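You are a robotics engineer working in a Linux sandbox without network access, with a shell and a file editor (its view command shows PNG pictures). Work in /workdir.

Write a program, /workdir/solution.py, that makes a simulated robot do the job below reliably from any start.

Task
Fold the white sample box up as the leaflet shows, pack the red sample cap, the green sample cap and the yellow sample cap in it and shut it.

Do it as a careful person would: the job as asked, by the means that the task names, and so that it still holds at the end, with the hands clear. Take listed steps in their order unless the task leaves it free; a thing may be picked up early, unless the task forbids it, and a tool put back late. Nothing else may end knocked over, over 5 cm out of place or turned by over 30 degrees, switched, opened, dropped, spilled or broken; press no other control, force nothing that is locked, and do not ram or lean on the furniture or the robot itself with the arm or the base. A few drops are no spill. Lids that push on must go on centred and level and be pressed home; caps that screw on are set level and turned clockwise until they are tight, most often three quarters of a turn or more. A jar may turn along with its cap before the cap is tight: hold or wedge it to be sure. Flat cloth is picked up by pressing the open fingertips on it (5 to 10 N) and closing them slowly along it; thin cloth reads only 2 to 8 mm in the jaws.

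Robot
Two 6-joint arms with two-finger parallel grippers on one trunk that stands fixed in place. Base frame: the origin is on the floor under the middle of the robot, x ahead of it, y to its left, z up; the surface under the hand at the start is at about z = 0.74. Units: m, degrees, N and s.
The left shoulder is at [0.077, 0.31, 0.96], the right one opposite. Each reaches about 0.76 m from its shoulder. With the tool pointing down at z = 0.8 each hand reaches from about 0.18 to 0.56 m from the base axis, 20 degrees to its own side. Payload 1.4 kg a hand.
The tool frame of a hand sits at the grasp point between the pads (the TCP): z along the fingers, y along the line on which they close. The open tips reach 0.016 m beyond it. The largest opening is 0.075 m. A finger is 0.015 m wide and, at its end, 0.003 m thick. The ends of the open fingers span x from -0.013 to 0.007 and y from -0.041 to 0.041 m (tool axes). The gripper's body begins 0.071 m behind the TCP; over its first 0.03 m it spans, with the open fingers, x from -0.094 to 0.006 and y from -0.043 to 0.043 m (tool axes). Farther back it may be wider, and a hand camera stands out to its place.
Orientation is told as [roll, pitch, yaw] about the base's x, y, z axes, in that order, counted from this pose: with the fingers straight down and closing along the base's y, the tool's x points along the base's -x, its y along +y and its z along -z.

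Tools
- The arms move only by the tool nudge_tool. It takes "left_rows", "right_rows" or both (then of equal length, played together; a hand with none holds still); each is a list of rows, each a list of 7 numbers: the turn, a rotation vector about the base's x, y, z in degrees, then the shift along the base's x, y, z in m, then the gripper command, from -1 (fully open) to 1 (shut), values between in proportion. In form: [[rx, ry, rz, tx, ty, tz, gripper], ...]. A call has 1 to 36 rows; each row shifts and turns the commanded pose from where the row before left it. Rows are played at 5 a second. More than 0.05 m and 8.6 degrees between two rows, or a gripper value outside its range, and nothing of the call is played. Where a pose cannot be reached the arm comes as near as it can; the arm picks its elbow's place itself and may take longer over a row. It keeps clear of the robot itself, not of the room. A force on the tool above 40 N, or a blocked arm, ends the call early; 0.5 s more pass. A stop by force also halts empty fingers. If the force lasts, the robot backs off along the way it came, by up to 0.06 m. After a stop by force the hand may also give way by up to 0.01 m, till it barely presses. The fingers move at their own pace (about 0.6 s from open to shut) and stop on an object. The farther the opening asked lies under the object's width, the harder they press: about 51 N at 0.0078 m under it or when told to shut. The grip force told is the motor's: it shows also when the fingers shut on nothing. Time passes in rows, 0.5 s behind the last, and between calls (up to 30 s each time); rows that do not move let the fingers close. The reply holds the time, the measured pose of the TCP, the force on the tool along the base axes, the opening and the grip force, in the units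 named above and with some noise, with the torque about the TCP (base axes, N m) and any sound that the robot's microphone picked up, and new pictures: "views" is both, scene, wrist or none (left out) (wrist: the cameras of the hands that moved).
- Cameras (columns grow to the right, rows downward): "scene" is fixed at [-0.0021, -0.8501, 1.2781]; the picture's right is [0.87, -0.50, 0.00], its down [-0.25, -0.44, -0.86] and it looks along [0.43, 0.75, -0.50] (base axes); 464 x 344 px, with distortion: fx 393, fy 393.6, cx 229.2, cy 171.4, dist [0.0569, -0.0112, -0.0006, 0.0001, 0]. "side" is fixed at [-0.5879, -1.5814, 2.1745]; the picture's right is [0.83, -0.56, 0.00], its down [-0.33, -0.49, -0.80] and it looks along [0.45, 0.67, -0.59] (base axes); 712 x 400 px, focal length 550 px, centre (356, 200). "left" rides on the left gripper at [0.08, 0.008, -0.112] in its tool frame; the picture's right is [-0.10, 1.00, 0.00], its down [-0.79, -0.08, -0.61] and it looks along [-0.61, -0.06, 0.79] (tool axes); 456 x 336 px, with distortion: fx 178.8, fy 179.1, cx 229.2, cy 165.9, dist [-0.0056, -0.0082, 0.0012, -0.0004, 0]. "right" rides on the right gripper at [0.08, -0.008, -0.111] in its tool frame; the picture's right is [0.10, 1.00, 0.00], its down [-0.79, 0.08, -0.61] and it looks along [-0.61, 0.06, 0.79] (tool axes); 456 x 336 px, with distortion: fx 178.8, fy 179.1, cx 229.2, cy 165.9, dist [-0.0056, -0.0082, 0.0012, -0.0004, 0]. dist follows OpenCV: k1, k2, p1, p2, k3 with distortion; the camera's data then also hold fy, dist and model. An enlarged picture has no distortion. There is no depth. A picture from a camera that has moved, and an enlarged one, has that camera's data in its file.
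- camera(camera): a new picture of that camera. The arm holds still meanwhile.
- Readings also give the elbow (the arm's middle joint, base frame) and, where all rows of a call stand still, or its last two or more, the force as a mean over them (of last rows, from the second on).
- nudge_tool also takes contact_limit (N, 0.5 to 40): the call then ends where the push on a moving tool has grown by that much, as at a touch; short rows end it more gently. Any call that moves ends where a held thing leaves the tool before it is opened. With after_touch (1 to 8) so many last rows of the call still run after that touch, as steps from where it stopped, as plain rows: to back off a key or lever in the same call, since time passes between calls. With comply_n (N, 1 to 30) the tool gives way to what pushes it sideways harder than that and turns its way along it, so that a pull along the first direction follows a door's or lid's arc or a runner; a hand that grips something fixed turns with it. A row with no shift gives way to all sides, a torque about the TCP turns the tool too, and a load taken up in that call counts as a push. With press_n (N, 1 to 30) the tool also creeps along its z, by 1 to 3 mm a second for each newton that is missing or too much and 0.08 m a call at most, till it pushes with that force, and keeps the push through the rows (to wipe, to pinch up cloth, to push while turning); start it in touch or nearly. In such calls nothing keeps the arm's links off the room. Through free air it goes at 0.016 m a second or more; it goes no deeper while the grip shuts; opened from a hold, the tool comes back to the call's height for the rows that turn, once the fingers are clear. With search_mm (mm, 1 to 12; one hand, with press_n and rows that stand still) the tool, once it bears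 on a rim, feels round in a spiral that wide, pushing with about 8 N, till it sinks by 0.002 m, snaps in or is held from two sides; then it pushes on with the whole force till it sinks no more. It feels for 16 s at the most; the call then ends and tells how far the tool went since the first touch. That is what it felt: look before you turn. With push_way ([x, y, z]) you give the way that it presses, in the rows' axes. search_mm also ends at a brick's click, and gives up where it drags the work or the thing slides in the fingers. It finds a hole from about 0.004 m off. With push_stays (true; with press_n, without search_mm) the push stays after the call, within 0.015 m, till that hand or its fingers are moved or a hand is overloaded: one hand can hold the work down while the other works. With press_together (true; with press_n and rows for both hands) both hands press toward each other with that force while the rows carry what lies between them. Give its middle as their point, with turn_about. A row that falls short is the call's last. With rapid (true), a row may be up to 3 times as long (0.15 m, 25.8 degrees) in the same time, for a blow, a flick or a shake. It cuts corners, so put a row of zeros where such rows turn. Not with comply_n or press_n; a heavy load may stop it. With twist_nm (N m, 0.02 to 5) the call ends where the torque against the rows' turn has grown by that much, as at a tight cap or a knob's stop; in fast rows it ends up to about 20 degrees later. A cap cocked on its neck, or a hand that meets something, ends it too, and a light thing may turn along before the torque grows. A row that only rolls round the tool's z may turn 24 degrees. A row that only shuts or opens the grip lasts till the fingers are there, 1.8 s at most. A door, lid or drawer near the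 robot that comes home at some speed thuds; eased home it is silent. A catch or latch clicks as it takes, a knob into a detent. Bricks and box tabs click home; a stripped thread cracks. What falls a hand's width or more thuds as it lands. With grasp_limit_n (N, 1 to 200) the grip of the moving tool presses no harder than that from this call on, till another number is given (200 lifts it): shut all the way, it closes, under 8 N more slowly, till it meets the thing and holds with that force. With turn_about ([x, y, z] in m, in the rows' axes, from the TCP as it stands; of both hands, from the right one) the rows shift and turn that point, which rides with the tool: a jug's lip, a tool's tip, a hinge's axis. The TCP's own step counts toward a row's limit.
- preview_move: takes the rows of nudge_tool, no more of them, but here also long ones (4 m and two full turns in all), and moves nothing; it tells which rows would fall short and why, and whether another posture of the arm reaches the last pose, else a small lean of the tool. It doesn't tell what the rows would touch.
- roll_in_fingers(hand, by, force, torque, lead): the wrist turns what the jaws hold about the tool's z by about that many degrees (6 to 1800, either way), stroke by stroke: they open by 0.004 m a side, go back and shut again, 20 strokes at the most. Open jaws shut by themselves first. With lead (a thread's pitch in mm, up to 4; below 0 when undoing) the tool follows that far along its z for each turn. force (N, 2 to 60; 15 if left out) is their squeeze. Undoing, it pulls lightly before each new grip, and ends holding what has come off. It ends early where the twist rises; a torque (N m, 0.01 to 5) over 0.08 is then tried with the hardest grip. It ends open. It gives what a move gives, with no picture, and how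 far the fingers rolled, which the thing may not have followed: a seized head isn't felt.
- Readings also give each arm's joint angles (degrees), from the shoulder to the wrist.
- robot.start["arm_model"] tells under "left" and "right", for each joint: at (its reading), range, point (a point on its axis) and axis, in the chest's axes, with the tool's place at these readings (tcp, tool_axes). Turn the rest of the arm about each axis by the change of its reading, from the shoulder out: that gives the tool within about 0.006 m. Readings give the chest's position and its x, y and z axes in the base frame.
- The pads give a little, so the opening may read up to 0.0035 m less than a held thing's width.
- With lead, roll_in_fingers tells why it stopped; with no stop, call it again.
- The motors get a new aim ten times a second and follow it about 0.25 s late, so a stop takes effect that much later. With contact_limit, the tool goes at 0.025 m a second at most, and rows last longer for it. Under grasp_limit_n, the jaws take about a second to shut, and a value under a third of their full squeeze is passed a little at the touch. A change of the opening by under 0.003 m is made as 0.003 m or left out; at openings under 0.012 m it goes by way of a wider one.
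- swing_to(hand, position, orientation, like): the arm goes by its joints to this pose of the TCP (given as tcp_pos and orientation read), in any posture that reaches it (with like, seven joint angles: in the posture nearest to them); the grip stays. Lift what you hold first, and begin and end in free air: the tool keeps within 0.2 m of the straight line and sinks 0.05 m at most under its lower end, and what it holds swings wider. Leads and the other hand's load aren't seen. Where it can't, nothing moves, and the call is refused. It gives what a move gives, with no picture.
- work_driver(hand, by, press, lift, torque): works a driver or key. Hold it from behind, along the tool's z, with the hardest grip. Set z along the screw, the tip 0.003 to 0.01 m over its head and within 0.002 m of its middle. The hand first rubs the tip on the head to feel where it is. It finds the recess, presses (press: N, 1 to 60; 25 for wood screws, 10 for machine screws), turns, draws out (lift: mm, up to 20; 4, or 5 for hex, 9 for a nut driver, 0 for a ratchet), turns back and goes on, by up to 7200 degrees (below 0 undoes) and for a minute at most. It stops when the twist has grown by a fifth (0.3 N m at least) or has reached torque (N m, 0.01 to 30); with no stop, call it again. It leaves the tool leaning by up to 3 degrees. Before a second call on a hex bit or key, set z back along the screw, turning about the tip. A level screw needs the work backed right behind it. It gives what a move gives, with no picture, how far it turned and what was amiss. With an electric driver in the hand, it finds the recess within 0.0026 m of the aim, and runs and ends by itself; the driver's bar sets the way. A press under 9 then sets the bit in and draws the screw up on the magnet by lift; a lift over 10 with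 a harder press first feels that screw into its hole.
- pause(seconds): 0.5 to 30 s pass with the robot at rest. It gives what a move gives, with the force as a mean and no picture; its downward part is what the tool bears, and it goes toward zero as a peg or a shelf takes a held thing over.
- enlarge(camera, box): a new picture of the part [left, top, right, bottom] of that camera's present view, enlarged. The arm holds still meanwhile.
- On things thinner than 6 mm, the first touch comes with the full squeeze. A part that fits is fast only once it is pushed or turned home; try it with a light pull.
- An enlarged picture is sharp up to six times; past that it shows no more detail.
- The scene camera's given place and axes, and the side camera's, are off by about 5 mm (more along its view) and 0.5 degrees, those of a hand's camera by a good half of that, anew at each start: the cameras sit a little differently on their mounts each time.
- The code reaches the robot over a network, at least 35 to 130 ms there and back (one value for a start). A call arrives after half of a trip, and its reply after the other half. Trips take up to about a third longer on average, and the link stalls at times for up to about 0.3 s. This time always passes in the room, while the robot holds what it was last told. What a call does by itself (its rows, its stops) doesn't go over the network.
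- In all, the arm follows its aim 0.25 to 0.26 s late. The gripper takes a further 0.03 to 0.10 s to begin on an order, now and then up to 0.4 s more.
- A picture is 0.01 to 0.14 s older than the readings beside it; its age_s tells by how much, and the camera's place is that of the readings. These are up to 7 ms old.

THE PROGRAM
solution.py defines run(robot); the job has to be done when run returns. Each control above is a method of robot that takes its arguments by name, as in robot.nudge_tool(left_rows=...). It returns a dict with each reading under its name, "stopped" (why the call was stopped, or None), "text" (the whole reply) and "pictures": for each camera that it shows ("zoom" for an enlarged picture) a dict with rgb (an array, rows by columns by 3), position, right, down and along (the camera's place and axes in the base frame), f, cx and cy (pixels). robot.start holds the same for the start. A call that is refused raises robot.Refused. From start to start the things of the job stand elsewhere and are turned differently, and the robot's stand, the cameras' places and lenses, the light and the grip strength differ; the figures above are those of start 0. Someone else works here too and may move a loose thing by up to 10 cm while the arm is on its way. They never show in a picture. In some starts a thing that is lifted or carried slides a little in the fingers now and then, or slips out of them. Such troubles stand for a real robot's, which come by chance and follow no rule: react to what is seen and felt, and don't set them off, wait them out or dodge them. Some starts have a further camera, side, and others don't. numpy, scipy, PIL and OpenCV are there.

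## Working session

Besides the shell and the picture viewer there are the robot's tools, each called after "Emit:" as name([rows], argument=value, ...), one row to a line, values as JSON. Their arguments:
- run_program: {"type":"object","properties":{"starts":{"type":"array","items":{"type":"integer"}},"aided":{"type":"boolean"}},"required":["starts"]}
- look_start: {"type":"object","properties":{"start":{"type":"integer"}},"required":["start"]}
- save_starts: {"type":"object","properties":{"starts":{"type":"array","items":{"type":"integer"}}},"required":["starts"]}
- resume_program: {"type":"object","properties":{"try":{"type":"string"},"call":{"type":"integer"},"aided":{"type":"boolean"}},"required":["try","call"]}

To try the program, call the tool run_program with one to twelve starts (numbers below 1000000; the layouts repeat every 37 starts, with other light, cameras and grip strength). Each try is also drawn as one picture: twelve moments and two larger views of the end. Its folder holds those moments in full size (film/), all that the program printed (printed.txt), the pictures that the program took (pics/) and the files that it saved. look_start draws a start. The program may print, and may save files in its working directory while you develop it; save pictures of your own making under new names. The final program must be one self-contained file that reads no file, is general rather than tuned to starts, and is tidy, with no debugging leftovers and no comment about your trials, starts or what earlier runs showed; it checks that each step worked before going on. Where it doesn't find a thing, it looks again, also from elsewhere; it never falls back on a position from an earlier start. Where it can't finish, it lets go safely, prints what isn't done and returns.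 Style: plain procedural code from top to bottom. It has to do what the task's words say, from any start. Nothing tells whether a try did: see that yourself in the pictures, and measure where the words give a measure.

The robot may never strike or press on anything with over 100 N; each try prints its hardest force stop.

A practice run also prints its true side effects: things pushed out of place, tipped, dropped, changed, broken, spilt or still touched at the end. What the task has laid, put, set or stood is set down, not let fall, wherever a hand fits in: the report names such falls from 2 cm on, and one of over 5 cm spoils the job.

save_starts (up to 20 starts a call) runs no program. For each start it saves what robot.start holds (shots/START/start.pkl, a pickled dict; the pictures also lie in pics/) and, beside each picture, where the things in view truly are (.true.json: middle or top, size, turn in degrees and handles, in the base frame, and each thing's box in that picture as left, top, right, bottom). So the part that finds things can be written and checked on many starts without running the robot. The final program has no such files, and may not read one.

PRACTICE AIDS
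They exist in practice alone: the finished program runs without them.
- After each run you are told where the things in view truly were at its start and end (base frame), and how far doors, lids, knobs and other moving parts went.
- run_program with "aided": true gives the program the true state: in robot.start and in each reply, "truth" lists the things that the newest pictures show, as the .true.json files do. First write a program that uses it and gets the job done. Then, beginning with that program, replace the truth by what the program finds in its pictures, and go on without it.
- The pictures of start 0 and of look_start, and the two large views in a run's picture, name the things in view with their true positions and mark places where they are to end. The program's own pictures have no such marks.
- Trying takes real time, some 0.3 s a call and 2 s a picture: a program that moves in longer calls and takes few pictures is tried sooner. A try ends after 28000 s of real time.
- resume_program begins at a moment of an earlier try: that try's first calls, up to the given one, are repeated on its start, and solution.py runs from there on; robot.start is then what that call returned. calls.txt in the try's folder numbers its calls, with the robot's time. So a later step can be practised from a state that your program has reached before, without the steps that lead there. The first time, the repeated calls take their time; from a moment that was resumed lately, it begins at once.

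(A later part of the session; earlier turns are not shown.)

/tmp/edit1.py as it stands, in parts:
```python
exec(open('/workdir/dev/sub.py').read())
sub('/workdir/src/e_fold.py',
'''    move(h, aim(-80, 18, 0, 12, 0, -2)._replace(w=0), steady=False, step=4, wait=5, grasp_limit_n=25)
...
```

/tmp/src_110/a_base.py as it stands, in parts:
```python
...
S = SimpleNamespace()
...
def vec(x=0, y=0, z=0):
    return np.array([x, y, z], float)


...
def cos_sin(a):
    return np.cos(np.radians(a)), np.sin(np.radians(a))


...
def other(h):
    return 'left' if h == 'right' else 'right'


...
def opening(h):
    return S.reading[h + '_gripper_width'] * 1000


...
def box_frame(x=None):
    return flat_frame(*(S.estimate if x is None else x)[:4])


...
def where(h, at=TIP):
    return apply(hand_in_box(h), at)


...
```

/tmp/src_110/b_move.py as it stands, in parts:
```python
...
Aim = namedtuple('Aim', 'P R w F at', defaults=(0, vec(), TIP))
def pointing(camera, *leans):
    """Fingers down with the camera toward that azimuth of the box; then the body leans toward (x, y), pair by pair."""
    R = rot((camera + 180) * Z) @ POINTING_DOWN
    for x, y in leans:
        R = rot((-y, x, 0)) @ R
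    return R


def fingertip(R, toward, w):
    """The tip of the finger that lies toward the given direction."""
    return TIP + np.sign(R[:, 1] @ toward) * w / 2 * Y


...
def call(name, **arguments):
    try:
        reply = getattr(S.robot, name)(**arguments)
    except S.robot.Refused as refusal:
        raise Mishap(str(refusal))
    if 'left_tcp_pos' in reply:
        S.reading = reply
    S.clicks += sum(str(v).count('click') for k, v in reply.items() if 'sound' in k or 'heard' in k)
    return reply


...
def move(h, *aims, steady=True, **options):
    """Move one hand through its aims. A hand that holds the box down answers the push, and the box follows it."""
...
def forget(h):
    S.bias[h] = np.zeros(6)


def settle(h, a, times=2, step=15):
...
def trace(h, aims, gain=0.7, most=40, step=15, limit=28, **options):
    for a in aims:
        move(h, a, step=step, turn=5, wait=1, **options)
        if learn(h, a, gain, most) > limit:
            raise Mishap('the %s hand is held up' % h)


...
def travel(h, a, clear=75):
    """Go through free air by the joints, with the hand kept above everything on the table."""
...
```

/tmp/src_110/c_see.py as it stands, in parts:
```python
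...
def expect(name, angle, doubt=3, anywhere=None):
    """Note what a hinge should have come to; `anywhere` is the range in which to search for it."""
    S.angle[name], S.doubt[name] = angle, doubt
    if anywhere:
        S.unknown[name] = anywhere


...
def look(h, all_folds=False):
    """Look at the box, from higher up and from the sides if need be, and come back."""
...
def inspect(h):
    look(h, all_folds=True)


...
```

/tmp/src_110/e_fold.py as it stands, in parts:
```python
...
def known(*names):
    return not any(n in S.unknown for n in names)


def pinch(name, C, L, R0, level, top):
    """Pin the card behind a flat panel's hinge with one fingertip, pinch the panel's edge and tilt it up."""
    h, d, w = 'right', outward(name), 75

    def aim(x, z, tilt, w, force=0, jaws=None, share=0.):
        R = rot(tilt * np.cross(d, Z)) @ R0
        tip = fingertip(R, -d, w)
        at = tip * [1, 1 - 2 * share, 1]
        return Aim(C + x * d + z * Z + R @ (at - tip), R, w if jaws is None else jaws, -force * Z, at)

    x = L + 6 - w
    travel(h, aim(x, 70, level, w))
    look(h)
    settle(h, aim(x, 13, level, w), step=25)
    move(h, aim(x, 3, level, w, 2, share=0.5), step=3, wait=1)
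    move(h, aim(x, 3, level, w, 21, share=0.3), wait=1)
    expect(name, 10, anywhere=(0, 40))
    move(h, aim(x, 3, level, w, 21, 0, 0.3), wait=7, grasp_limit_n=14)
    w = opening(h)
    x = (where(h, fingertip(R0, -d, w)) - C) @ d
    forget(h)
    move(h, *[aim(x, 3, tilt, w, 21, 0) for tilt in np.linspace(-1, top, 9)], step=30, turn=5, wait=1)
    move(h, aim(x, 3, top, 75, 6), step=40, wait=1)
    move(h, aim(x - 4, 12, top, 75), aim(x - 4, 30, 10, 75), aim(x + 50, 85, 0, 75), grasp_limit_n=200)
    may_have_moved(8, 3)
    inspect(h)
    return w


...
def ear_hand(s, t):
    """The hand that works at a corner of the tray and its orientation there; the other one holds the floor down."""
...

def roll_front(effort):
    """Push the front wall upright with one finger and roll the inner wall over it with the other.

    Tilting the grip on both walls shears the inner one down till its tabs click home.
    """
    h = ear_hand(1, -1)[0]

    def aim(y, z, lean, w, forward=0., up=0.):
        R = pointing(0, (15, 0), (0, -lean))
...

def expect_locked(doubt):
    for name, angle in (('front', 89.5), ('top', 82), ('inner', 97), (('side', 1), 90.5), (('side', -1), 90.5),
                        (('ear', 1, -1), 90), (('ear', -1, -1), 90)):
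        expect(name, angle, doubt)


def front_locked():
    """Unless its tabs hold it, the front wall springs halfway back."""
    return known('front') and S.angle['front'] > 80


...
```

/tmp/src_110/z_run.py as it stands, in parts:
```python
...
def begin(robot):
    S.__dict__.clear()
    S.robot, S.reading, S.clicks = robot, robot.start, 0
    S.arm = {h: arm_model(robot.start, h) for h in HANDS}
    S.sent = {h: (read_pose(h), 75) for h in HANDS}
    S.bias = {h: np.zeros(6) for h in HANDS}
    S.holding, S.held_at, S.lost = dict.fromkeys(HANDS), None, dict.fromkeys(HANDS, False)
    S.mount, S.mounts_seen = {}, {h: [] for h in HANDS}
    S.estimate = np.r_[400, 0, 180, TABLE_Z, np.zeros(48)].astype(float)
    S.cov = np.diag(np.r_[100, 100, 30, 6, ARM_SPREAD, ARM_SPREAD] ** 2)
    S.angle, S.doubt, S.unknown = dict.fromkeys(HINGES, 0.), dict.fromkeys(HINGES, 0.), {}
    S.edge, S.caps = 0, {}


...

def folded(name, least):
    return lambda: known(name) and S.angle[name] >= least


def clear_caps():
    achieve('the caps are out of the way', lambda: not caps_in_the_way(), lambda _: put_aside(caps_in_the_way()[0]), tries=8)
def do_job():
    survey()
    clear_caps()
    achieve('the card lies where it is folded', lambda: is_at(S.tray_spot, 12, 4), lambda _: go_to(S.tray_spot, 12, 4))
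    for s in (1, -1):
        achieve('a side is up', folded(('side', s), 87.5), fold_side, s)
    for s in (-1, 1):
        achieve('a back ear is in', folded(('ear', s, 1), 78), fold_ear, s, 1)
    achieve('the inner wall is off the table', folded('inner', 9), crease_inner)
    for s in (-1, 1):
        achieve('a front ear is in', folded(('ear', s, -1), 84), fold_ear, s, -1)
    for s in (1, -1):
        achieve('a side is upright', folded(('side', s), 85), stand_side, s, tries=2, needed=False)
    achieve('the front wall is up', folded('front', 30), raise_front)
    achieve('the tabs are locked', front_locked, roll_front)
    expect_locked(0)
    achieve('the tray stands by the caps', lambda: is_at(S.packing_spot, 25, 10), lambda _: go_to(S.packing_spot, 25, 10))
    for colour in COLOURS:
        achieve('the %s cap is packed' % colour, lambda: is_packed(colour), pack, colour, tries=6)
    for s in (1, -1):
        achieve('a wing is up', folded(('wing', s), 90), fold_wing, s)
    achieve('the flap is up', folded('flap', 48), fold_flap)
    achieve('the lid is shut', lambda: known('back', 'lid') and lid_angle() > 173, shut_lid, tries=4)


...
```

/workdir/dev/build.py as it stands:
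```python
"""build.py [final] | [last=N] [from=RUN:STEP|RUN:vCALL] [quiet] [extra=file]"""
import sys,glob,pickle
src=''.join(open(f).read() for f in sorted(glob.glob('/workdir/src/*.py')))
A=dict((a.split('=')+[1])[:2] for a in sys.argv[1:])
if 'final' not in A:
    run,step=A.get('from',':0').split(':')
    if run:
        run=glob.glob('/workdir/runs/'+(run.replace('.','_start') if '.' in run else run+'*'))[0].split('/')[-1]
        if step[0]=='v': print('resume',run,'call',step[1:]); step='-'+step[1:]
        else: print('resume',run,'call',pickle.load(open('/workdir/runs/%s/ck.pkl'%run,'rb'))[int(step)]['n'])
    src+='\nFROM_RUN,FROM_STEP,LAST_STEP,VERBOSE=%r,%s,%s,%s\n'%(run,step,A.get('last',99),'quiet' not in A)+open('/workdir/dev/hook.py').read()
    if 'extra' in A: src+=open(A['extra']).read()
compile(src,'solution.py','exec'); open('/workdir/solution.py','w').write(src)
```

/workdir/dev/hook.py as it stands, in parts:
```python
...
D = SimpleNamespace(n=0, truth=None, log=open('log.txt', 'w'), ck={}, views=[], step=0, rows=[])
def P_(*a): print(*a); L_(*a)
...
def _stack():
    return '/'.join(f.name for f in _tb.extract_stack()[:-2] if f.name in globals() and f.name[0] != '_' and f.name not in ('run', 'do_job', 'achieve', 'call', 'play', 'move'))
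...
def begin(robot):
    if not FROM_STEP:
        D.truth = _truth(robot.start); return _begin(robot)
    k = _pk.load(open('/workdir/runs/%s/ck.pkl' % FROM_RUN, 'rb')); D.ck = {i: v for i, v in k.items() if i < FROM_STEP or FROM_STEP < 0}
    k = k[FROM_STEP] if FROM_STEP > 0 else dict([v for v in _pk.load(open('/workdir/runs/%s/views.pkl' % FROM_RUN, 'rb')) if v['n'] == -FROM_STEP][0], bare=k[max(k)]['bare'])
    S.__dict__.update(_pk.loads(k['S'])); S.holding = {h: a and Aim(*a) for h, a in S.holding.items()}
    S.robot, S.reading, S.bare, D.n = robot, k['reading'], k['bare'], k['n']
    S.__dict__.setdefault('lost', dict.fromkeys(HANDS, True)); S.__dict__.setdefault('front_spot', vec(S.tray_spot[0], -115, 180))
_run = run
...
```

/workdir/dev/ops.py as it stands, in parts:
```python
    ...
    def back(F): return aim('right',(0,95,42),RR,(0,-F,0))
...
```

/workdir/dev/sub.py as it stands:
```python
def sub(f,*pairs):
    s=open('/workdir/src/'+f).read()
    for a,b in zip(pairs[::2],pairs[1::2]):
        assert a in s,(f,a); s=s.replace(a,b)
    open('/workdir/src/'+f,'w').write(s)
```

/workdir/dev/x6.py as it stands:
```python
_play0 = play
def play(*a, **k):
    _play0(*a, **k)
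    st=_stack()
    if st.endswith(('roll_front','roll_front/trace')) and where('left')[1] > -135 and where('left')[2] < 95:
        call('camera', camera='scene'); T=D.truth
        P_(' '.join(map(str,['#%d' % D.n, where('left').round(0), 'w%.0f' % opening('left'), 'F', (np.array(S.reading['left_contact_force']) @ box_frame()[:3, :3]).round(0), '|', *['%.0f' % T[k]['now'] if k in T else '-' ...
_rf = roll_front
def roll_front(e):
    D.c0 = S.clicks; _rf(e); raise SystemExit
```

```bash
cd /workdir; cat dev/sub.py; sed -i "s#/workdir/src/e_fold.py#e_fold.py#" /tmp/edit1.py; python3 /tmp/edit1.py; python3 dev/build.py from=110.2:13 extra=dev/x6.py
```

```text
def sub(f,*pairs):
    s=open('/workdir/src/'+f).read()
    for a,b in zip(pairs[::2],pairs[1::2]):
        assert a in s,(f,a); s=s.replace(a,b)
    open('/workdir/src/'+f,'w').write(s)
resume 110_start2 call 309
```

Emit:
resume_program(try="110_start2", call=309, aided=true)

```text
start 2: the program ran to its end; ended at 540 s after 52 calls; force stops 0; side effects: sample carton is still touched; picture: runs/111_start2/film.png
truly, at the start (base frame, m): white sample box middle [0.409, -0.18, 0.741], turned 172.0 degrees; red sample cap middle [0.278, 0.177, 0.753], turned 145.0 degrees; white sample box inside top [0.409, -0.182, 0.743], turned 172.0 degrees; green sample cap middle [0.496, 0.147, 0.753], turned 28.0 degrees; yellow sample cap middle [0.381, 0.129, 0.753], turned 1.0 degrees; white sample box right side middle [0.298, -0.164, 0.741], turned to 0.0 degrees (shut 90.0, open 0.0); white sample box right front ear middle [0.315, -0.048, 0.741], turned to -0.0 degrees (shut 90.0, open 0.0); white sample box front wall middle [0.426, -0.064, 0.741], turned to -0.0 degrees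 (shut 90.0, open 0.0); white sample box right back ear middle [0.282, -0.28, 0.741], turned to 0.0 degrees (shut 90.0, open 0.0); purple paste jar middle [0.235, 0.345, 0.759], turned -90.0 degrees; white sample box inner wall middle [0.434, -0.007, 0.741], turned to 0.0 degrees (shut 90.0, open 0.0); white sample box wall top middle [0.43, -0.035, 0.741], turned to -0.0 degrees (shut 90.0, open 0.0); white sample box back wall middle [0.393, -0.296, 0.741], turned to -0.0 degrees (shut 90.0, open 0.0); white sample box left side middle [0.52, -0.196, 0.741], turned to 0.0 degrees (shut 90.0, open 0.0); teal box middle [0.42, 0.43, 0.767], turned -90.0 degrees; white sample box left front ear middle [0.537, -0.08, 0.741], turned to -0.0 degrees (shut 90.0, open 0.0)
truly, at the end (base frame, m): white sample box middle [0.403, -0.135, 0.741], turned 178.0 degrees; red sample cap middle [0.278, 0.177, 0.753], turned 145.0 degrees; white sample box inside top [0.403, -0.136, 0.743], turned 178.0 degrees; green sample cap middle [0.497, 0.16, 0.753], turned 30.0 degrees; yellow sample cap middle [0.378, 0.16, 0.753], turned 6.0 degrees; white sample box wall top middle [0.406, -0.046, 0.793], turned to 79.4 degrees (shut 90.0, open 0.0); white sample box right back ear middle [0.342, -0.219, 0.766], turned to 93.7 degrees (shut 90.0, open 0.0); white sample box left back ear middle [0.457, -0.226, 0.766], turned to 87.6 degrees (shut 90.0, open 0.0); white sample box inner wall middle [0.406, -0.05, 0.769], turned to 99.7 degrees (shut 90.0, open 0.0); white sample box back wall middle [0.398, -0.252, 0.742], turned to 0.0 degrees (shut 90.0, open 0.0); white sample box front wall middle [0.406, -0.043, 0.767], turned to 89.6 degrees (shut 90.0, open 0.0); white sample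 box right side middle [0.317, -0.132, 0.767], turned to 91.3 degrees (shut 90.0, open 0.0); white sample box left side middle [0.489, -0.138, 0.767], turned to 91.3 degrees (shut 90.0, open 0.0); white sample box right front ear middle [0.349, -0.044, 0.766], turned to 89.6 degrees (shut 90.0, open 0.0); white sample box left front ear middle [0.463, -0.048, 0.766], turned to 89.6 degrees (shut 90.0, open 0.0); white sample box lid middle [0.394, -0.364, 0.742], turned to -0.0 degrees (shut 90.0, open 0.0)
truly, parts that move: white sample box right side turns from 90 (shut) to 0 (open) degrees: 0 at the start, 0 to 161.3 on the way, 91.3 at the end; white sample box right front ear turns from 90 (shut) to 0 (open) degrees: -0 at the start, -78.9 to 172 on the way, 89.6 at the end; white sample box front wall turns from 90 (shut) to 0 (open) degrees: -0 at the start, -0.1 to 90.8 on the way, 89.6 at the end; white sample box right back ear turns from 90 (shut) to 0 (open) degrees: 0 at the start, -78.9 to 172 on the way, 93.7 at the end; white sample box inner wall turns from 90 (shut) to 0 (open) degrees: 0 at the start, -0.1 to 108.9 on the way, 99.7 at the end; white sample box wall top turns from 90 (shut) to 0 (open) degrees: -0 at the start, -0 to 93.1 on the way, 79.4 at the end; white sample box back wall turns from 90 (shut) to 0 (open) degrees: -0 at the start, -0 to 0.2 on the way, 0 at the end; white sample box left side turns from 90 (shut) to 0 (open) degrees: 0 at the start, 0 to 161.3 on the way, 91.3 at the end
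#316 [ -3 -120 28] w0 F [ 1 -1 1] | 48 6 12 92 92 94 93 
#318 [ -2 -111 36] w0 F [-0 0 -1] | 64 6 12 92 92 94 93 
#320 [ -2 -104 39] w0 F [-1 -1 -0] | 73 6 12 92 92 94 93 
#322 [ -2 -97 40] w0 F [ 0 -3 1] | 84 6 12 92 92 94 93 
#324 [ 1 -96 50] w19 F [-1 -2 1] | 90 6 12 92 92 94 93 
#326 [ 0 -93 58] w34 F [-0 -1 0] | 91 9 13 92 92 94 93 
#328 [ 1 -91 57] w50 F [-0 -3 -0] | 91 12 17 92 92 94 93 
#330 [ 2 -88 53] w56 F [-0 -4 2] | 91 18 24 92 92 94 94 
#332 [ 2 -84 49] w59 F [ 1 -5 2] | 91 32 27 92 92 96 96 
#334 [ 1 -75 48] w57 F [ 1 -3 4] | 91 47 26 92 92 97 96 
#336 [ 1 -72 47] w56 F [-2 -2 2] | 91 56 26 92 92 97 96 
#338 [ 0 -69 47] w50 F [-1 -3 3] | 91 62 26 92 92 96 96 
#340 [ -0 -68 44] w46 F [ 0 -4 4] | 90 67 32 92 92 94 93 
#342 [ -1 -70 38] w43 F [ 1 -2 4] | 90 69 43 92 92 94 93 
#344 [ -2 -76 17] w40 F [-0 -0 2] | 90 92 50 91 91 93 93 
#346 [ -1 -82 17] w21 F [-1 -1 2] | 89 93 68 91 91 90 90 
#348 [ -1 -81 17] w22 F [ 1 -5 3] | 91 87 74 91 91 93 93 
#350 [ -2 -86 18] w13 F [-0 1 4] | 89 71 103 91 91 90 90 
#352 [ -1 -88 17] w12 F [ 0 -4 2] | 90 71 109 91 91 90 90 
#354 [ -2 -87 18] w12 F [-1 2 4] | 90 70 109 91 91 90 90 
#356 [ -1 -88 16] w12 F [ 1 -4 1] | 90 80 101 91 91 90 90 click
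#358 [ 1 -88 12] w32 F [-1 1 1] | 90 79 100 91 91 90 90 click
13@309 the tabs are locked x1: box 406,-132,179 (403,-135,178) rs=92 ls=91 rfe=90 rbe=95 lfe=90 lbe=88 fw=88 wt=82(79) iw=97(100)
calls 361 clock 540.1
```

```bash
cd /workdir; python3 dev/build.py from=110.5:13 extra=dev/x6.py; sed -i 's/where(.left.)\[1\] > -135 and where(.left.)\[2\] < 95/where("left")[1] > -135 and where("left")[2] < 45 and opening("left") > 5/' dev/x6.py; cat dev/x6.py | head -5;  python3 dev/build.py from=110.5:13 extra=dev/x6.py
```

```text
resume 110_start5 call 357
_play0 = play
def play(*a, **k):
    _play0(*a, **k)
    st=_stack()
    if st.endswith(('roll_front','roll_front/trace')) and where("left")[1] > -135 and where("left")[2] < 45 and opening("left") > 5:
resume 110_start5 call 357
```

Emit:
resume_program(try="110_start5", call=357, aided=true)

```text
start 5: the program ran to its end; ended at 595 s after 40 calls; force stops 0; side effects: sample carton is still touched; picture: runs/112_start5/film.png
truly, at the start (base frame, m): white sample box middle [0.454, -0.226, 0.741], turned -167.0 degrees; red sample cap middle [0.333, 0.023, 0.753], turned 113.0 degrees; white sample box inside top [0.454, -0.227, 0.743], turned -167.0 degrees; green sample cap middle [0.535, 0.13, 0.753], turned -151.0 degrees; yellow sample cap middle [0.464, 0.035, 0.753], turned 105.0 degrees; purple paste jar middle [0.335, 0.245, 0.759], turned -90.0 degrees; white sample box right front ear middle [0.319, -0.136, 0.741], turned to -0.0 degrees (shut 90.0, open 0.0); white sample box inner wall middle [0.415, -0.055, 0.741], turned to 0.0 degrees (shut 90.0, open 0.0); white sample box right side middle [0.344, -0.25, 0.741], turned to 0.0 degrees (shut 90.0, open 0.0);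 white sample box wall top middle [0.422, -0.083, 0.741], turned to -0.0 degrees (shut 90.0, open 0.0); white sample box front wall middle [0.428, -0.111, 0.741], turned to -0.0 degrees (shut 90.0, open 0.0); white sample box left front ear middle [0.537, -0.086, 0.741], turned to -0.0 degrees (shut 90.0, open 0.0); white sample box right back ear middle [0.37, -0.364, 0.741], turned to 0.0 degrees (shut 90.0, open 0.0); white paste jar middle [0.335, 0.415, 0.759], turned -90.0 degrees; white sample box back wall middle [0.48, -0.34, 0.741], turned to -0.0 degrees (shut 90.0, open 0.0); teal box middle [0.52, 0.33, 0.767], turned -90.0 degrees
truly, at the end (base frame, m): white sample box middle [0.392, -0.126, 0.741], turned -177.0 degrees; red sample cap middle [0.325, 0.171, 0.753], turned 153.0 degrees; white sample box inside top [0.392, -0.128, 0.743], turned -177.0 degrees; green sample cap middle [0.535, 0.13, 0.753], turned -151.0 degrees; yellow sample cap middle [0.454, 0.171, 0.753], turned -169.0 degrees; white sample box wall top middle [0.387, -0.038, 0.793], turned to 79.5 degrees (shut 90.0, open 0.0); white sample box right back ear middle [0.339, -0.216, 0.766], turned to 93.3 degrees (shut 90.0, open 0.0); white sample box left back ear middle [0.454, -0.213, 0.767], turned to 87.4 degrees (shut 90.0, open 0.0); white sample box back wall middle [0.398, -0.244, 0.741], turned to 0.0 degrees (shut 90.0, open 0.0); white sample box inner wall middle [0.387, -0.042, 0.769], turned to 99.5 degrees (shut 90.0, open 0.0); white sample box front wall middle [0.387, -0.035, 0.767], turned to 89.5 degrees (shut 90.0, open 0.0); white sample box right side middle [0.306, -0.131, 0.767], turned to 91.3 degrees (shut 90.0, open 0.0); white sample box left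 side middle [0.478, -0.122, 0.767], turned to 90.8 degrees (shut 90.0, open 0.0); white sample box right front ear middle [0.331, -0.041, 0.766], turned to 89.6 degrees (shut 90.0, open 0.0); white sample box left front ear middle [0.444, -0.035, 0.767], turned to 89.6 degrees (shut 90.0, open 0.0); white sample box lid middle [0.403, -0.355, 0.742], turned to -0.0 degrees (shut 90.0, open 0.0)
truly, parts that move: white sample box right front ear turns from 90 (shut) to 0 (open) degrees: -0 at the start, -78.6 to 172 on the way, 89.6 at the end; white sample box inner wall turns from 90 (shut) to 0 (open) degrees: 0 at the start, -0.6 to 110 on the way, 99.5 at the end; white sample box right side turns from 90 (shut) to 0 (open) degrees: 0 at the start, 0 to 161.1 on the way, 91.3 at the end; white sample box wall top turns from 90 (shut) to 0 (open) degrees: -0 at the start, -0.1 to 97.6 on the way, 79.5 at the end; white sample box front wall turns from 90 (shut) to 0 (open) degrees: -0 at the start, -0.1 to 90.7 on the way, 89.5 at the end; white sample box left front ear turns from 90 (shut) to 0 (open) degrees: -0 at the start, -76.6 to 169.8 on the way, 89.6 at the end; white sample box right back ear turns from 90 (shut) to 0 (open) degrees: 0 at the start, -78.6 to 172 on the way, 93.3 at the end; white sample box back wall turns from 90 (shut) to 0 (open) degrees: -0 at the start, -0 to 0.1 on the way, 0 at the end
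#376 [ 0 -69 43] w46 F [ 1 -4 5] | 90 69 27 92 91 94 91 
#378 [ -2 -71 33] w43 F [ 0 -1 5] | 90 84 34 91 91 94 91 
#380 [ -4 -73 20] w41 F [0 1 3] | 90 98 37 91 91 92 91 
#382 [ -3 -83 18] w21 F [ 0 -1 2] | 89 96 63 91 91 91 90 
#384 [ -1 -82 19] w23 F [ 1 -4 3] | 91 90 70 91 91 93 92 
#386 [ -2 -86 20] w13 F [-1 0 6] | 89 74 98 91 91 90 90 
#388 [ -1 -89 20] w12 F [ 2 -4 4] | 90 70 110 91 91 90 90 
#390 [ -4 -87 20] w12 F [-2 2 4] | 90 68 108 91 91 90 90 
#392 [ -2 -90 19] w13 F [ 1 -6 3] | 90 80 101 91 91 90 90 click
#394 [ -1 -87 13] w33 F [-1 0 -0] | 90 80 100 91 91 90 90 click
13@357 the tabs are locked x1: box 385,-139,181 (392,-126,183) rs=91 ls=91 rfe=90 rbe=94 lfe=90 lbe=88 fw=90 wt=82 iw=97(100)
calls 397 clock 595.0
```

```bash
cd /workdir; grep -h HEARD runs/*/log.txt | sed -E 's/^#[0-9]+ HEARD //' | sort | uniq -c | sort -rn | head -30; cat src/f_lid.py
```

```text
     23 roll_front click, click
      3 roll_front/roll_front click, click
      1 go_to/carry click, click
      1  click, click


# ---------------------------------------------------------------- packing, and the lid

PLACES = (vec(0, 42), vec(-36, -20), vec(36, -20))


def in_box(colour):
    return apply(inv(box_frame()), vec(*S.caps[colour]))[:2]


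def is_packed(colour):
    x, y = in_box(colour)
    return abs(x) < 46 and -42 < y < 60


def pack(colour, effort):
    def place():
        others = [in_box(c) for c in COLOURS if c != colour]
        P = max(PLACES, key=lambda P: min(62, *norm(P[:2] - others, axis=1)))
        return apply(box_frame(), P)[:2], 3

    go_to(S.packing_spot, 35, 15)
    if not move_cap(colour, place, 72, LEANS, into_box=True):
        put_aside(colour)


def fold_wing(s, effort):
    name, C, L = ('wing', s), vec(82 * s, 276), 43.5
    go_to(S.lid_spot, 25, 8, lambda: can_be_lifted(name, C, L))
    crease(name, C, L, pointing(90, (0, 10)), 25)
    h, R = side_hand(s, 174, 306)
    push_over(h, name, vec(82, 208) if s > 0 else C, L, R, 75, 160, 4.5, (7 + 2 * effort,), 1 + 3 * effort)
    inspect(h)


def fold_flap(effort):
    C, L = vec(0, 316), 43
    go_to(S.lid_spot, 30, 10)
    crease('flap', C, L, pointing(0), 25)
    release('right')
    travel('right', Aim(vec(0, 340, 110), pointing(0, (0, 8)), 35))
    hold('left', vec(5, 188, 3), pointing(0, (12, -34)), 16)
    push_over('right', 'flap', C, L, pointing(0, (0, 8)), 35, 125 + 10 * effort, 4.8)
    inspect('right')


def across(angle):
    return vec(0, *cos_sin(angle))


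def on_lid(angle, along, off=0.):
    """A point along the lid, and off its inner face, when back wall and lid together have turned by that angle."""
    return vec(0, 91.6, 1.5) + 51 * across(min(90, 0.84 * angle)) + along * across(angle) + off * across(angle + 90)


def lid_angle():
    return S.angle['back'] + S.angle['lid']


def steady_tray():
    """Rest the left hand's fingers on the front wall, out of the lid's way."""
    a = Aim(vec(0, -85, 55), pointing(90, (0, -43)), at=vec(-18, 0, 3))
    release('left')
    travel('left', shifted(a, 50 * Z))
    look('left')
    settle('left', shifted(a, 10 * Z))
    move('left', a._replace(F=-2 * Z), step=4, wait=1)
    move('left', a._replace(F=vec(0, 1.5, -11)), step=15, wait=1)


def lift_lid(effort):
    """Raise the lid by its flap, so that it stays off the table."""
    def aim(angle, w=0, force=0.):
        R = pointing(0, (min(25, 0.6 * angle), 0), (0, 90 - 0.8 * angle - S.angle['flap']))
        return Aim(on_lid(angle, 173.4) + 24 * across(angle + S.angle['flap']), R, w, force * across(angle + 90))

    start = lid_angle()
    travel('right', shifted(aim(start, 36), 55 * Z))
    look('right')
    settle('right', shifted(aim(start, 36), 35 * across(start + S.angle['flap'])), times=1)
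    move('right', aim(start, 36), wait=1)
    move('right', aim(start), wait=5, grasp_limit_n=12)
    if not 0.3 < opening('right') < 9:
        raise Mishap('the flap is not in the jaws')
    expect('back', 10, anywhere=(0, 60))
    expect('lid', 3, anywhere=(-20, 40))
    move('right', *[aim(a, 0, 0.7) for a in np.linspace(start, 55, 9)[1:]], wait=15)
    move('right', *map(aim, (44, 33, 22)), wait=1)
    move('right', aim(22, 40), wait=2, grasp_limit_n=200)
    move('right', shifted(aim(22, 40), 45 * across(22 + S.angle['flap'])))
    inspect('right')


def swing_lid():
    """Push the lid over from behind; the hand opens as it goes, so that one finger stays behind the back wall.

    A lid that is creased already would set its wings on the ears, so then the back wall is pushed upright first.
    """
    def aim(angle):
        R, w = pointing(0, (0, np.interp(angle, [50, 110], [45, 25]))), np.interp(angle, [55, 110], [0, 54])
        along = np.interp(angle, [50, 120], [150, 48])
        P = on_lid(angle, along, -4) if angle > 45 else on_lid(angle, 173.4) - 45 * across(45) - 5 * across(135)
        way = across(angle + 90 if angle < 120 else np.interp(angle, [120, 140], [235, 265]))
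        return Aim(P, R, w, np.interp(angle, [0, 90, 180], [40, 120, 190]) / along * way, fingertip(R, -Y, w))

    def low(y, z, lean, w, forward=0., down=0.):
        R = pointing(0, (0, lean))
        return Aim(vec(0, y, z), R, w, vec(0, -forward, -down), fingertip(R, -Y, w))

    edge = Aim(vec(0, 316), pointing(0, (0, 45)))
    travel('right', shifted(edge, vec(0, 45, 72)))
    if S.angle['lid'] > 30:
        settle('right', low(185, 48, 48, 0))
        path = [low(*step) for step in ((131, 50, 48, 0), (111, 56, 46, 0, 1.5), (90, 61, 42, 0, 2.5, 0.5),
                                        (73, 72, 34, 30, 3, 1), (60, 77, 28, 54, 2.5, 2))] + [aim(154)]
    else:
        settle('right', shifted(edge, vec(0, 20, 6.5)))
        move('right', shifted(edge, vec(0, -20, 5.5)), step=10, wait=1)
        path = [aim(angle) for angle in (25, 45, 65, 85, 103, 120, 133, 145, 154)]
    expect('back', 50, anywhere=(0, 100))
    expect('lid', 50, anywhere=(-10, 100))
    trace('right', path, gain=0.6, most=30, limit=20)
    forget('right')
    move('right', aim(154)._replace(P=where('right', aim(154).at), F=-4 * Z), wait=1)


def tuck():
    """Lay a finger flat against the flap to bend it in, and lower the lid with the other; the right hand backs the box.

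    Once the flap is behind the front wall the jaws open, which frees the finger from under the lid's edge.
    """
    def aim(angle, along, tilt, w=75, forward=0., down=0.):
        R = pointing(0, (8, 0), (0, min(180 - angle - tilt, 8)))
        return Aim(on_lid(angle, along, -2), R, w, forward * across(angle + 180) - down * Z, fingertip(R, Y, w))

    def behind(force):
        return Aim(vec(0, 95.5, 44), pointing(0, (0, 40)), F=-force * Y)

    forget('left')
    before = where('right')
    move('left', *[Aim(vec(0, y, z), pointing(90, (0, -43)), at=vec(6, 0, 16)) for y, z in ((-66, 63), (-66, 70), (-140, 80))])
    travel('left', shifted(aim(128, 140, 20), vec(0, -170, 40)))
    S.estimate[:2] += box_frame()[:2, :2] @ (where('right') - before)[:2]
    move('left', shifted(aim(128, 140, 20), 35 * Z))
    settle('left', aim(128, 140, 20))
    move('left', aim(138, 138, 20), aim(148, 135, 20, down=0.5), aim(157, 132, 20, down=1), step=10, wait=1)
    forget('right')
    move('right', shifted(behind(0), vec(0, 18, 46)), shifted(behind(0), 15 * Y))
    settle('right', shifted(behind(0), 9 * Y), times=1)
    for *step, back in ((157, 128, 20, 75, 0.5, 1, 1.5), (157, 118, 22, 66, 3, 1, 3.5), (157, 106, 23, 63, 6, 1.5, 6),
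                        (163, 106, 23, 63, 6, 1.5, 6), (168.5, 106, 23, 63, 6, 2, 6), (168.5, 110, 21, 63, 1.5, 2, 2.5),
                        (169, 114, 16, 75, 0, 2, 1.5), (171, 118, 8, 75, 0, 2, 1), (174, 120, 0, 75, 0, 2, 0.5),
                        (178.5, 120, -8, 75, 0, 3, 0)):
        play({'left': [command('left', aim(*step))], 'right': [command('right', behind(back))]}, step=10, wait=1)
    move('right', shifted(behind(0), vec(0, 35, 8)), shifted(behind(0), vec(0, 70, 20)))
    call('pause', seconds=4)
    move('left', aim(177, 120, -8), aim(173, 120, -8), step=4, wait=1)
    move('left', aim(160, 130, 12), shifted(aim(160, 130, 12), vec(0, -110, 50)))
    may_have_moved(10, 2)


def see_lid():
    """A shut box shows no cap and has the outline of one; a lid whose flap or wings stay outside springs open."""
    park('right')
    a = Aim(vec(15, -90, 165), pointing(0), 75)
    travel('left', a._replace(R=eased('left', a)))
    view = take_view('left')
    S.unknown.clear()
    for name, angle, doubt in (('back', 88, 2), ('lid', 90, 4), ('flap', 88, 0)):
        expect(name, angle, doubt)
    if see_caps([view]) or not absorb(view, 0.75):
        expect('back', 48, anywhere=(0, 100))
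        expect('lid', 40, anywhere=(-10, 100))
        expect('flap', 55, 10)
        inspect('left')


def shut_lid(effort):
    go_to(S.lid_spot, 30, 10)
    steady_tray()
    if lid_angle() < 8:
        lift_lid(effort)
    swing_lid()
    tuck()
    see_lid()
```

```bash
cd /workdir; python3 - <<'EOF'
s=open('src/e_fold.py').read()
i=s.index('def roll_front(effort):'); j=s.index('def expect_locked(doubt):')
new='''def at_wall(y, z, lean, w, forward=0., up=0.):
    R = pointing(0, (15, 0), (0, -lean))
    return Aim(vec(0, y, z), R, w, vec(0, forward, up), fingertip(R, Y, w))


def roll_front(h):
    """Push the front wall upright with one finger and roll the inner wall over it with the other."""
    def arc(angle):
        (c, s), force = cos_sin(angle), np.interp(angle, [40, 60, 92], [0, 2.5, 4])
        return at_wall(-91.6 - 38 * c - 3 * s, 2 + 38 * s - 3 * c, np.interp(angle, [30, 90], [45, 60]), 0, force * s, force * c)

    travel(h, at_wall(-165, 110, 18, 0))
    look(h)
    move(h, at_wall(-195, 90, 45, 0), at_wall(-180, 40, 45, 0))
    settle(h, at_wall(-140, 18, 45, 0), times=1)
    expect('front', 52, anywhere=(20, 100))
    expect('top', 50, 15)
    expect('inner', 55, 20)
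    over = [(-95, 52, 62, 19, 3.2, 1.5), (-86, 68, 62, 34, 2.6, 1.5), (-76, 82, 62, 50, 2.2, 1), (-68, 87, 60, 56, 2.2, -1),
            (-60, 81, 53, 58, 2.5, -2.5), (-55, 72, 45, 57, 2.7, -3.2), (-52, 62, 36, 54, 2.8, -3.7),
            (-51, 53, 27, 50, 3, -3.8), (-52, 44, 18, 46, 3.5, -3.5)]
    trace(h, [*map(arc, (45, 60, 75, 88)), *(at_wall(*p) for p in over)], most=50)
    move(h, at_wall(-55, 34, 10, 43, 2, -3.5), step=10)
    for force in (3, 6, 9, 12):
        move(h, at_wall(-57, 20, 3, 40, 0, -force), step=10, wait=1)
        if where(h)[2] < 25:
            break
    forget(h)


def work_tabs(h, z, squeeze):
    """Grip both walls down to that height and tilt the grip, which shears the inner one down till its tabs click home."""
    if z < 20:
        move(h, at_wall(-80, 18, 0, 12, 0, -2)._replace(w=0), steady=False, step=4, wait=5, grasp_limit_n=squeeze)
        strokes = [at_wall(-86, z, lean, 0, 0, -2) for lean in (-8, 10, -10, 10, -12, 8, -15, 0)]
    else:
        move(h, at_wall(-77, z, 10, 22), steady=False, wait=2)
        move(h, at_wall(-88, z, 10, 0, 1), steady=False, step=4, wait=5, grasp_limit_n=squeeze)
        strokes = [at_wall(-88 + 0.1 * lean, z, lean, 0, 0, -2) for lean in (-10, -20, 10, -10, -18, -24, 0)]
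    for a in strokes:
        move(h, a, steady=False, turn=4, wait=1)
        if S.clicked:
            return
    move(h, at_wall(-77, z, 0, 20, 0, -4), steady=False, wait=3)


def lock_front(effort):
    h = ear_hand(1, -1)[0]
    if known('front') and S.angle['front'] > 80 and S.angle['inner'] > 75:
        travel(h, at_wall(-70, 100, 0, 36))
        look(h)
        settle(h, at_wall(-70, 66, 0, 36), times=1)
        move(h, at_wall(-70, 20, 0, 36), step=10, wait=1)
        forget(h)
    else:
        roll_front(h)
    for z, squeeze in ((15, 25), (38, 25), (15, 14), (32, 40), (15, 35)):
        work_tabs(h, z, squeeze)
        if S.clicked:
            expect_locked(2)
            break
    move(h, at_wall(-72, z, 0, 32), steady=False, wait=2, grasp_limit_n=200)
    move(h, at_wall(-72, 100, 0, 32))
    inspect(h)


'''
s=s[:i]+new+s[j:]
s=s.replace('''    """Unless its tabs hold it, the front wall springs halfway back."""
    return known('front') and S.angle['front'] > 80''','''    return S.clicked and known('front') and S.angle['front'] > 80''')
open('src/e_fold.py','w').write(s)
exec(open('/workdir/dev/sub.py').read())
sub('b_move.py',"    S.clicks += sum(str(v).count('click') for k, v in reply.items() if 'sound' in k or 'heard' in k)","    S.clicked |= any('click' in str(v) for k, v in reply.items() if 'sound' in k or 'heard' in k)")
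sub('z_run.py',"S.robot, S.reading, S.clicks = robot, robot.start, 0","S.robot, S.reading, S.clicked = robot, robot.start, False","front_locked, roll_front)","front_locked, lock_front)")
EOF
grep -n "clicks\|clicked" src/* dev/hook.py; sed -i "s/S.__dict__.setdefault('lost', dict.fromkeys(HANDS, True));/S.__dict__.setdefault('clicked', S.__dict__.get('clicks', 0) > 0); S.__dict__.setdefault('lost', dict.fromkeys(HANDS, True));/" dev/hook.py
cat > dev/x6.py <<'EOF'
_play0 = play
def play(*a, **k):
    _play0(*a, **k)
    st=_stack()
    if st.endswith(('work_tabs','lock_front')) and where("left")[1] > -135 and where("left")[2] < 45 and opening("left") > 5:
        call('camera', camera='scene'); T=D.truth
        P_(' '.join(map(str,['#%d' % D.n, where('left').round(0), 'w%.0f' % opening('left'), 'F', (np.array(S.reading['left_contact_force']) @ box_frame()[:3, :3]).round(0), '|', *['%.0f' % T[k]['now'] if k in T else '-' for k in ('fw','wt','iw')], 'click' * S.clicked])).replace('. ',' ').replace('.]',']').replace('  ',' ').replace('  ',' '))
_rf = lock_front
def lock_front(e):
    _rf(e); raise SystemExit
def do_job():
    lock_front(0)
EOF
dev/lg.sh 110.5 405 420 SEE; python3 dev/build.py from=110.5:v412 extra=dev/x6.py
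```

```text
src/b_move.py:87:    S.clicked |= any('click' in str(v) for k, v in reply.items() if 'sound' in k or 'heard' in k)
src/e_fold.py:275:        if S.clicked:
src/e_fold.py:292:        if S.clicked:
src/e_fold.py:307:    return S.clicked and known('front') and S.angle['front'] > 80
src/z_run.py:7:    S.robot, S.reading, S.clicked = robot, robot.start, False
#412 SEE l inspect/look/glance ok 219/0.90 box 384,-139,181 (391,-126,183) rs=91 ls=91 rfe=94(90) rbe=94 lfe=93(90) lbe=88 fw=90 wt=50(70) iw=52(109)
#418 SEE l carry/look/glance ok 251/0.90 box 383,-139,181 (391,-126,183) rs=90 ls=90 rfe=90 rbe=94 lfe=90 lbe=88 fw=90 wt=82(70) iw=97(109)
resume 110_start5 call 412
```

```bash
cd /workdir; python3 - <<'EOF'
exec(open('/workdir/dev/sub.py').read())
sub('e_fold.py',"""    if known('front') and S.angle['front'] > 80 and S.angle['inner'] > 75:
        travel(h, at_wall(-70, 100, 0, 36))
""","""    if folded('front', 80)():
        expect('top', 72, 8)
        expect('inner', 105, 8)
        travel(h, at_wall(-70, 100, 0, 36))
""","    return S.clicked and known('front') and S.angle['front'] > 80","    return S.clicked and folded('front', 80)()",
'''def pinch(name''','''def folded(name, least):
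    return lambda: known(name) and S.angle[name] >= least


def pinch(name''')
sub('z_run.py','''def folded(name, least):
    return lambda: known(name) and S.angle[name] >= least


''','')
EOF
python3 dev/build.py from=110.5:v412 extra=dev/x6.py
```

```text
resume 110_start5 call 412
```

Emit:
resume_program(try="110_start5", call=412, aided=true)

```text
start 5: the program ran to its end; ended at 687 s after 42 calls; force stops 0; side effects: sample carton is still touched; picture: runs/113_start5/film.png
truly, at the start (base frame, m): white sample box middle [0.454, -0.226, 0.741], turned -167.0 degrees; red sample cap middle [0.333, 0.023, 0.753], turned 113.0 degrees; white sample box inside top [0.454, -0.227, 0.743], turned -167.0 degrees; green sample cap middle [0.535, 0.13, 0.753], turned -151.0 degrees; yellow sample cap middle [0.464, 0.035, 0.753], turned 105.0 degrees; purple paste jar middle [0.335, 0.245, 0.759], turned -90.0 degrees; white sample box right front ear middle [0.319, -0.136, 0.741], turned to -0.0 degrees (shut 90.0, open 0.0); white sample box inner wall middle [0.415, -0.055, 0.741], turned to 0.0 degrees (shut 90.0, open 0.0); white sample box right side middle [0.344, -0.25, 0.741], turned to 0.0 degrees (shut 90.0, open 0.0); white sample box wall top middle [0.422, -0.083, 0.741], turned to -0.0 degrees (shut 90.0, open 0.0); white sample box front wall middle [0.428, -0.111, 0.741], turned to -0.0 degrees (shut 90.0, open 0.0); white sample box left front ear middle [0.537, -0.086, 0.741], turned to -0.0 degrees (shut 90.0, open 0.0); white sample box right back ear middle [0.37, -0.364, 0.741], turned to 0.0 degrees (shut 90.0, open 0.0); white paste jar middle [0.335, 0.415, 0.759], turned -90.0 degrees; white sample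 box back wall middle [0.48, -0.34, 0.741], turned to -0.0 degrees (shut 90.0, open 0.0); teal box middle [0.52, 0.33, 0.767], turned -90.0 degrees
truly, at the end (base frame, m): white sample box middle [0.393, -0.129, 0.741], turned -177.0 degrees; red sample cap middle [0.325, 0.171, 0.753], turned 153.0 degrees; white sample box inside top [0.393, -0.13, 0.743], turned -177.0 degrees; green sample cap middle [0.535, 0.13, 0.753], turned -151.0 degrees; yellow sample cap middle [0.454, 0.171, 0.753], turned -169.0 degrees; white sample box wall top middle [0.389, -0.04, 0.793], turned to 78.6 degrees (shut 90.0, open 0.0); white sample box right back ear middle [0.339, -0.218, 0.766], turned to 93.3 degrees (shut 90.0, open 0.0); white sample box left back ear middle [0.455, -0.216, 0.767], turned to 87.4 degrees (shut 90.0, open 0.0); white sample box back wall middle [0.398, -0.246, 0.742], turned to 0.2 degrees (shut 90.0, open 0.0); white sample box inner wall middle [0.389, -0.044, 0.769], turned to 100.4 degrees (shut 90.0, open 0.0); white sample box front wall middle [0.389, -0.037, 0.767], turned to 89.6 degrees (shut 90.0, open 0.0); white sample box right side middle [0.307, -0.133, 0.767], turned to 91.1 degrees (shut 90.0, open 0.0); white sample box left side middle [0.479, -0.125, 0.767], turned to 90.5 degrees (shut 90.0, open 0.0); white sample box right front ear middle [0.332, -0.043, 0.766], turned to 89.6 degrees (shut 90.0, open 0.0); white sample box left front ear middle [0.446, -0.038, 0.767], turned to 89.6 degrees (shut 90.0, open 0.0); white sample box lid middle [0.403, -0.358, 0.742], turned to -0.2 degrees (shut 90.0, open 0.0)
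truly, parts that move: white sample box right front ear turns from 90 (shut) to 0 (open) degrees: -0 at the start, -0 to 94.2 on the way, 89.6 at the end; white sample box inner wall turns from 90 (shut) to 0 (open) degrees: 0 at the start, 0 to 129.8 on the way, 100.4 at the end; white sample box right side turns from 90 (shut) to 0 (open) degrees: 0 at the start, 0 to 91.9 on the way, 91.1 at the end; white sample box wall top turns from 90 (shut) to 0 (open) degrees: -0 at the start, -0 to 97.6 on the way, 78.6 at the end; white sample box front wall turns from 90 (shut) to 0 (open) degrees: -0 at the start, -0 to 90.7 on the way, 89.6 at the end; white sample box left front ear turns from 90 (shut) to 0 (open) degrees: -0 at the start, -0 to 93.9 on the way, 89.6 at the end; white sample box right back ear turns from 90 (shut) to 0 (open) degrees: 0 at the start, 0 to 93.3 on the way, 93.3 at the end; white sample box back wall turns from 90 (shut) to 0 (open) degrees: -0 at the start, -0 to 3.2 on the way, 0.2 at the end
#435 [ 2 -90 11] w9 F [ 3 -3 -0] | 90 72 108 
#437 [ 2 -88 17] w10 F [ 0 -3 2] | 90 74 106 
#439 [ 0 -88 11] w12 F [-2 5 1] | 90 72 107 
#441 [ 3 -89 19] w11 F [ 1 -5 2] | 90 76 105 
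#443 [ 1 -88 11] w12 F [-2 5 2] | 90 73 106 
#445 [ 3 -89 20] w12 F [ 1 -5 2] | 90 79 101 
#447 [ 1 -88 10] w11 F [-3 5 0] | 90 76 103 
#449 [ 3 -89 20] w12 F [ 0 -6 2] | 90 79 101 click
#451 [ 1 -88 12] w32 F [0 0 0] | 90 79 100 click
calls 454 clock 686.6
```

```bash
cd /workdir; python3 - <<'EOF'
exec(open('/workdir/dev/sub.py').read())
sub('e_fold.py',"(-8, 10, -10, 10, -12, 8, -15, 0)","(-8, 10, -11, 10, -14, 8, -18, 0)")
EOF
python3 dev/build.py quiet; rm -rf /tmp/src_114; cp -r src /tmp/src_114
```

```text
(no output)
```

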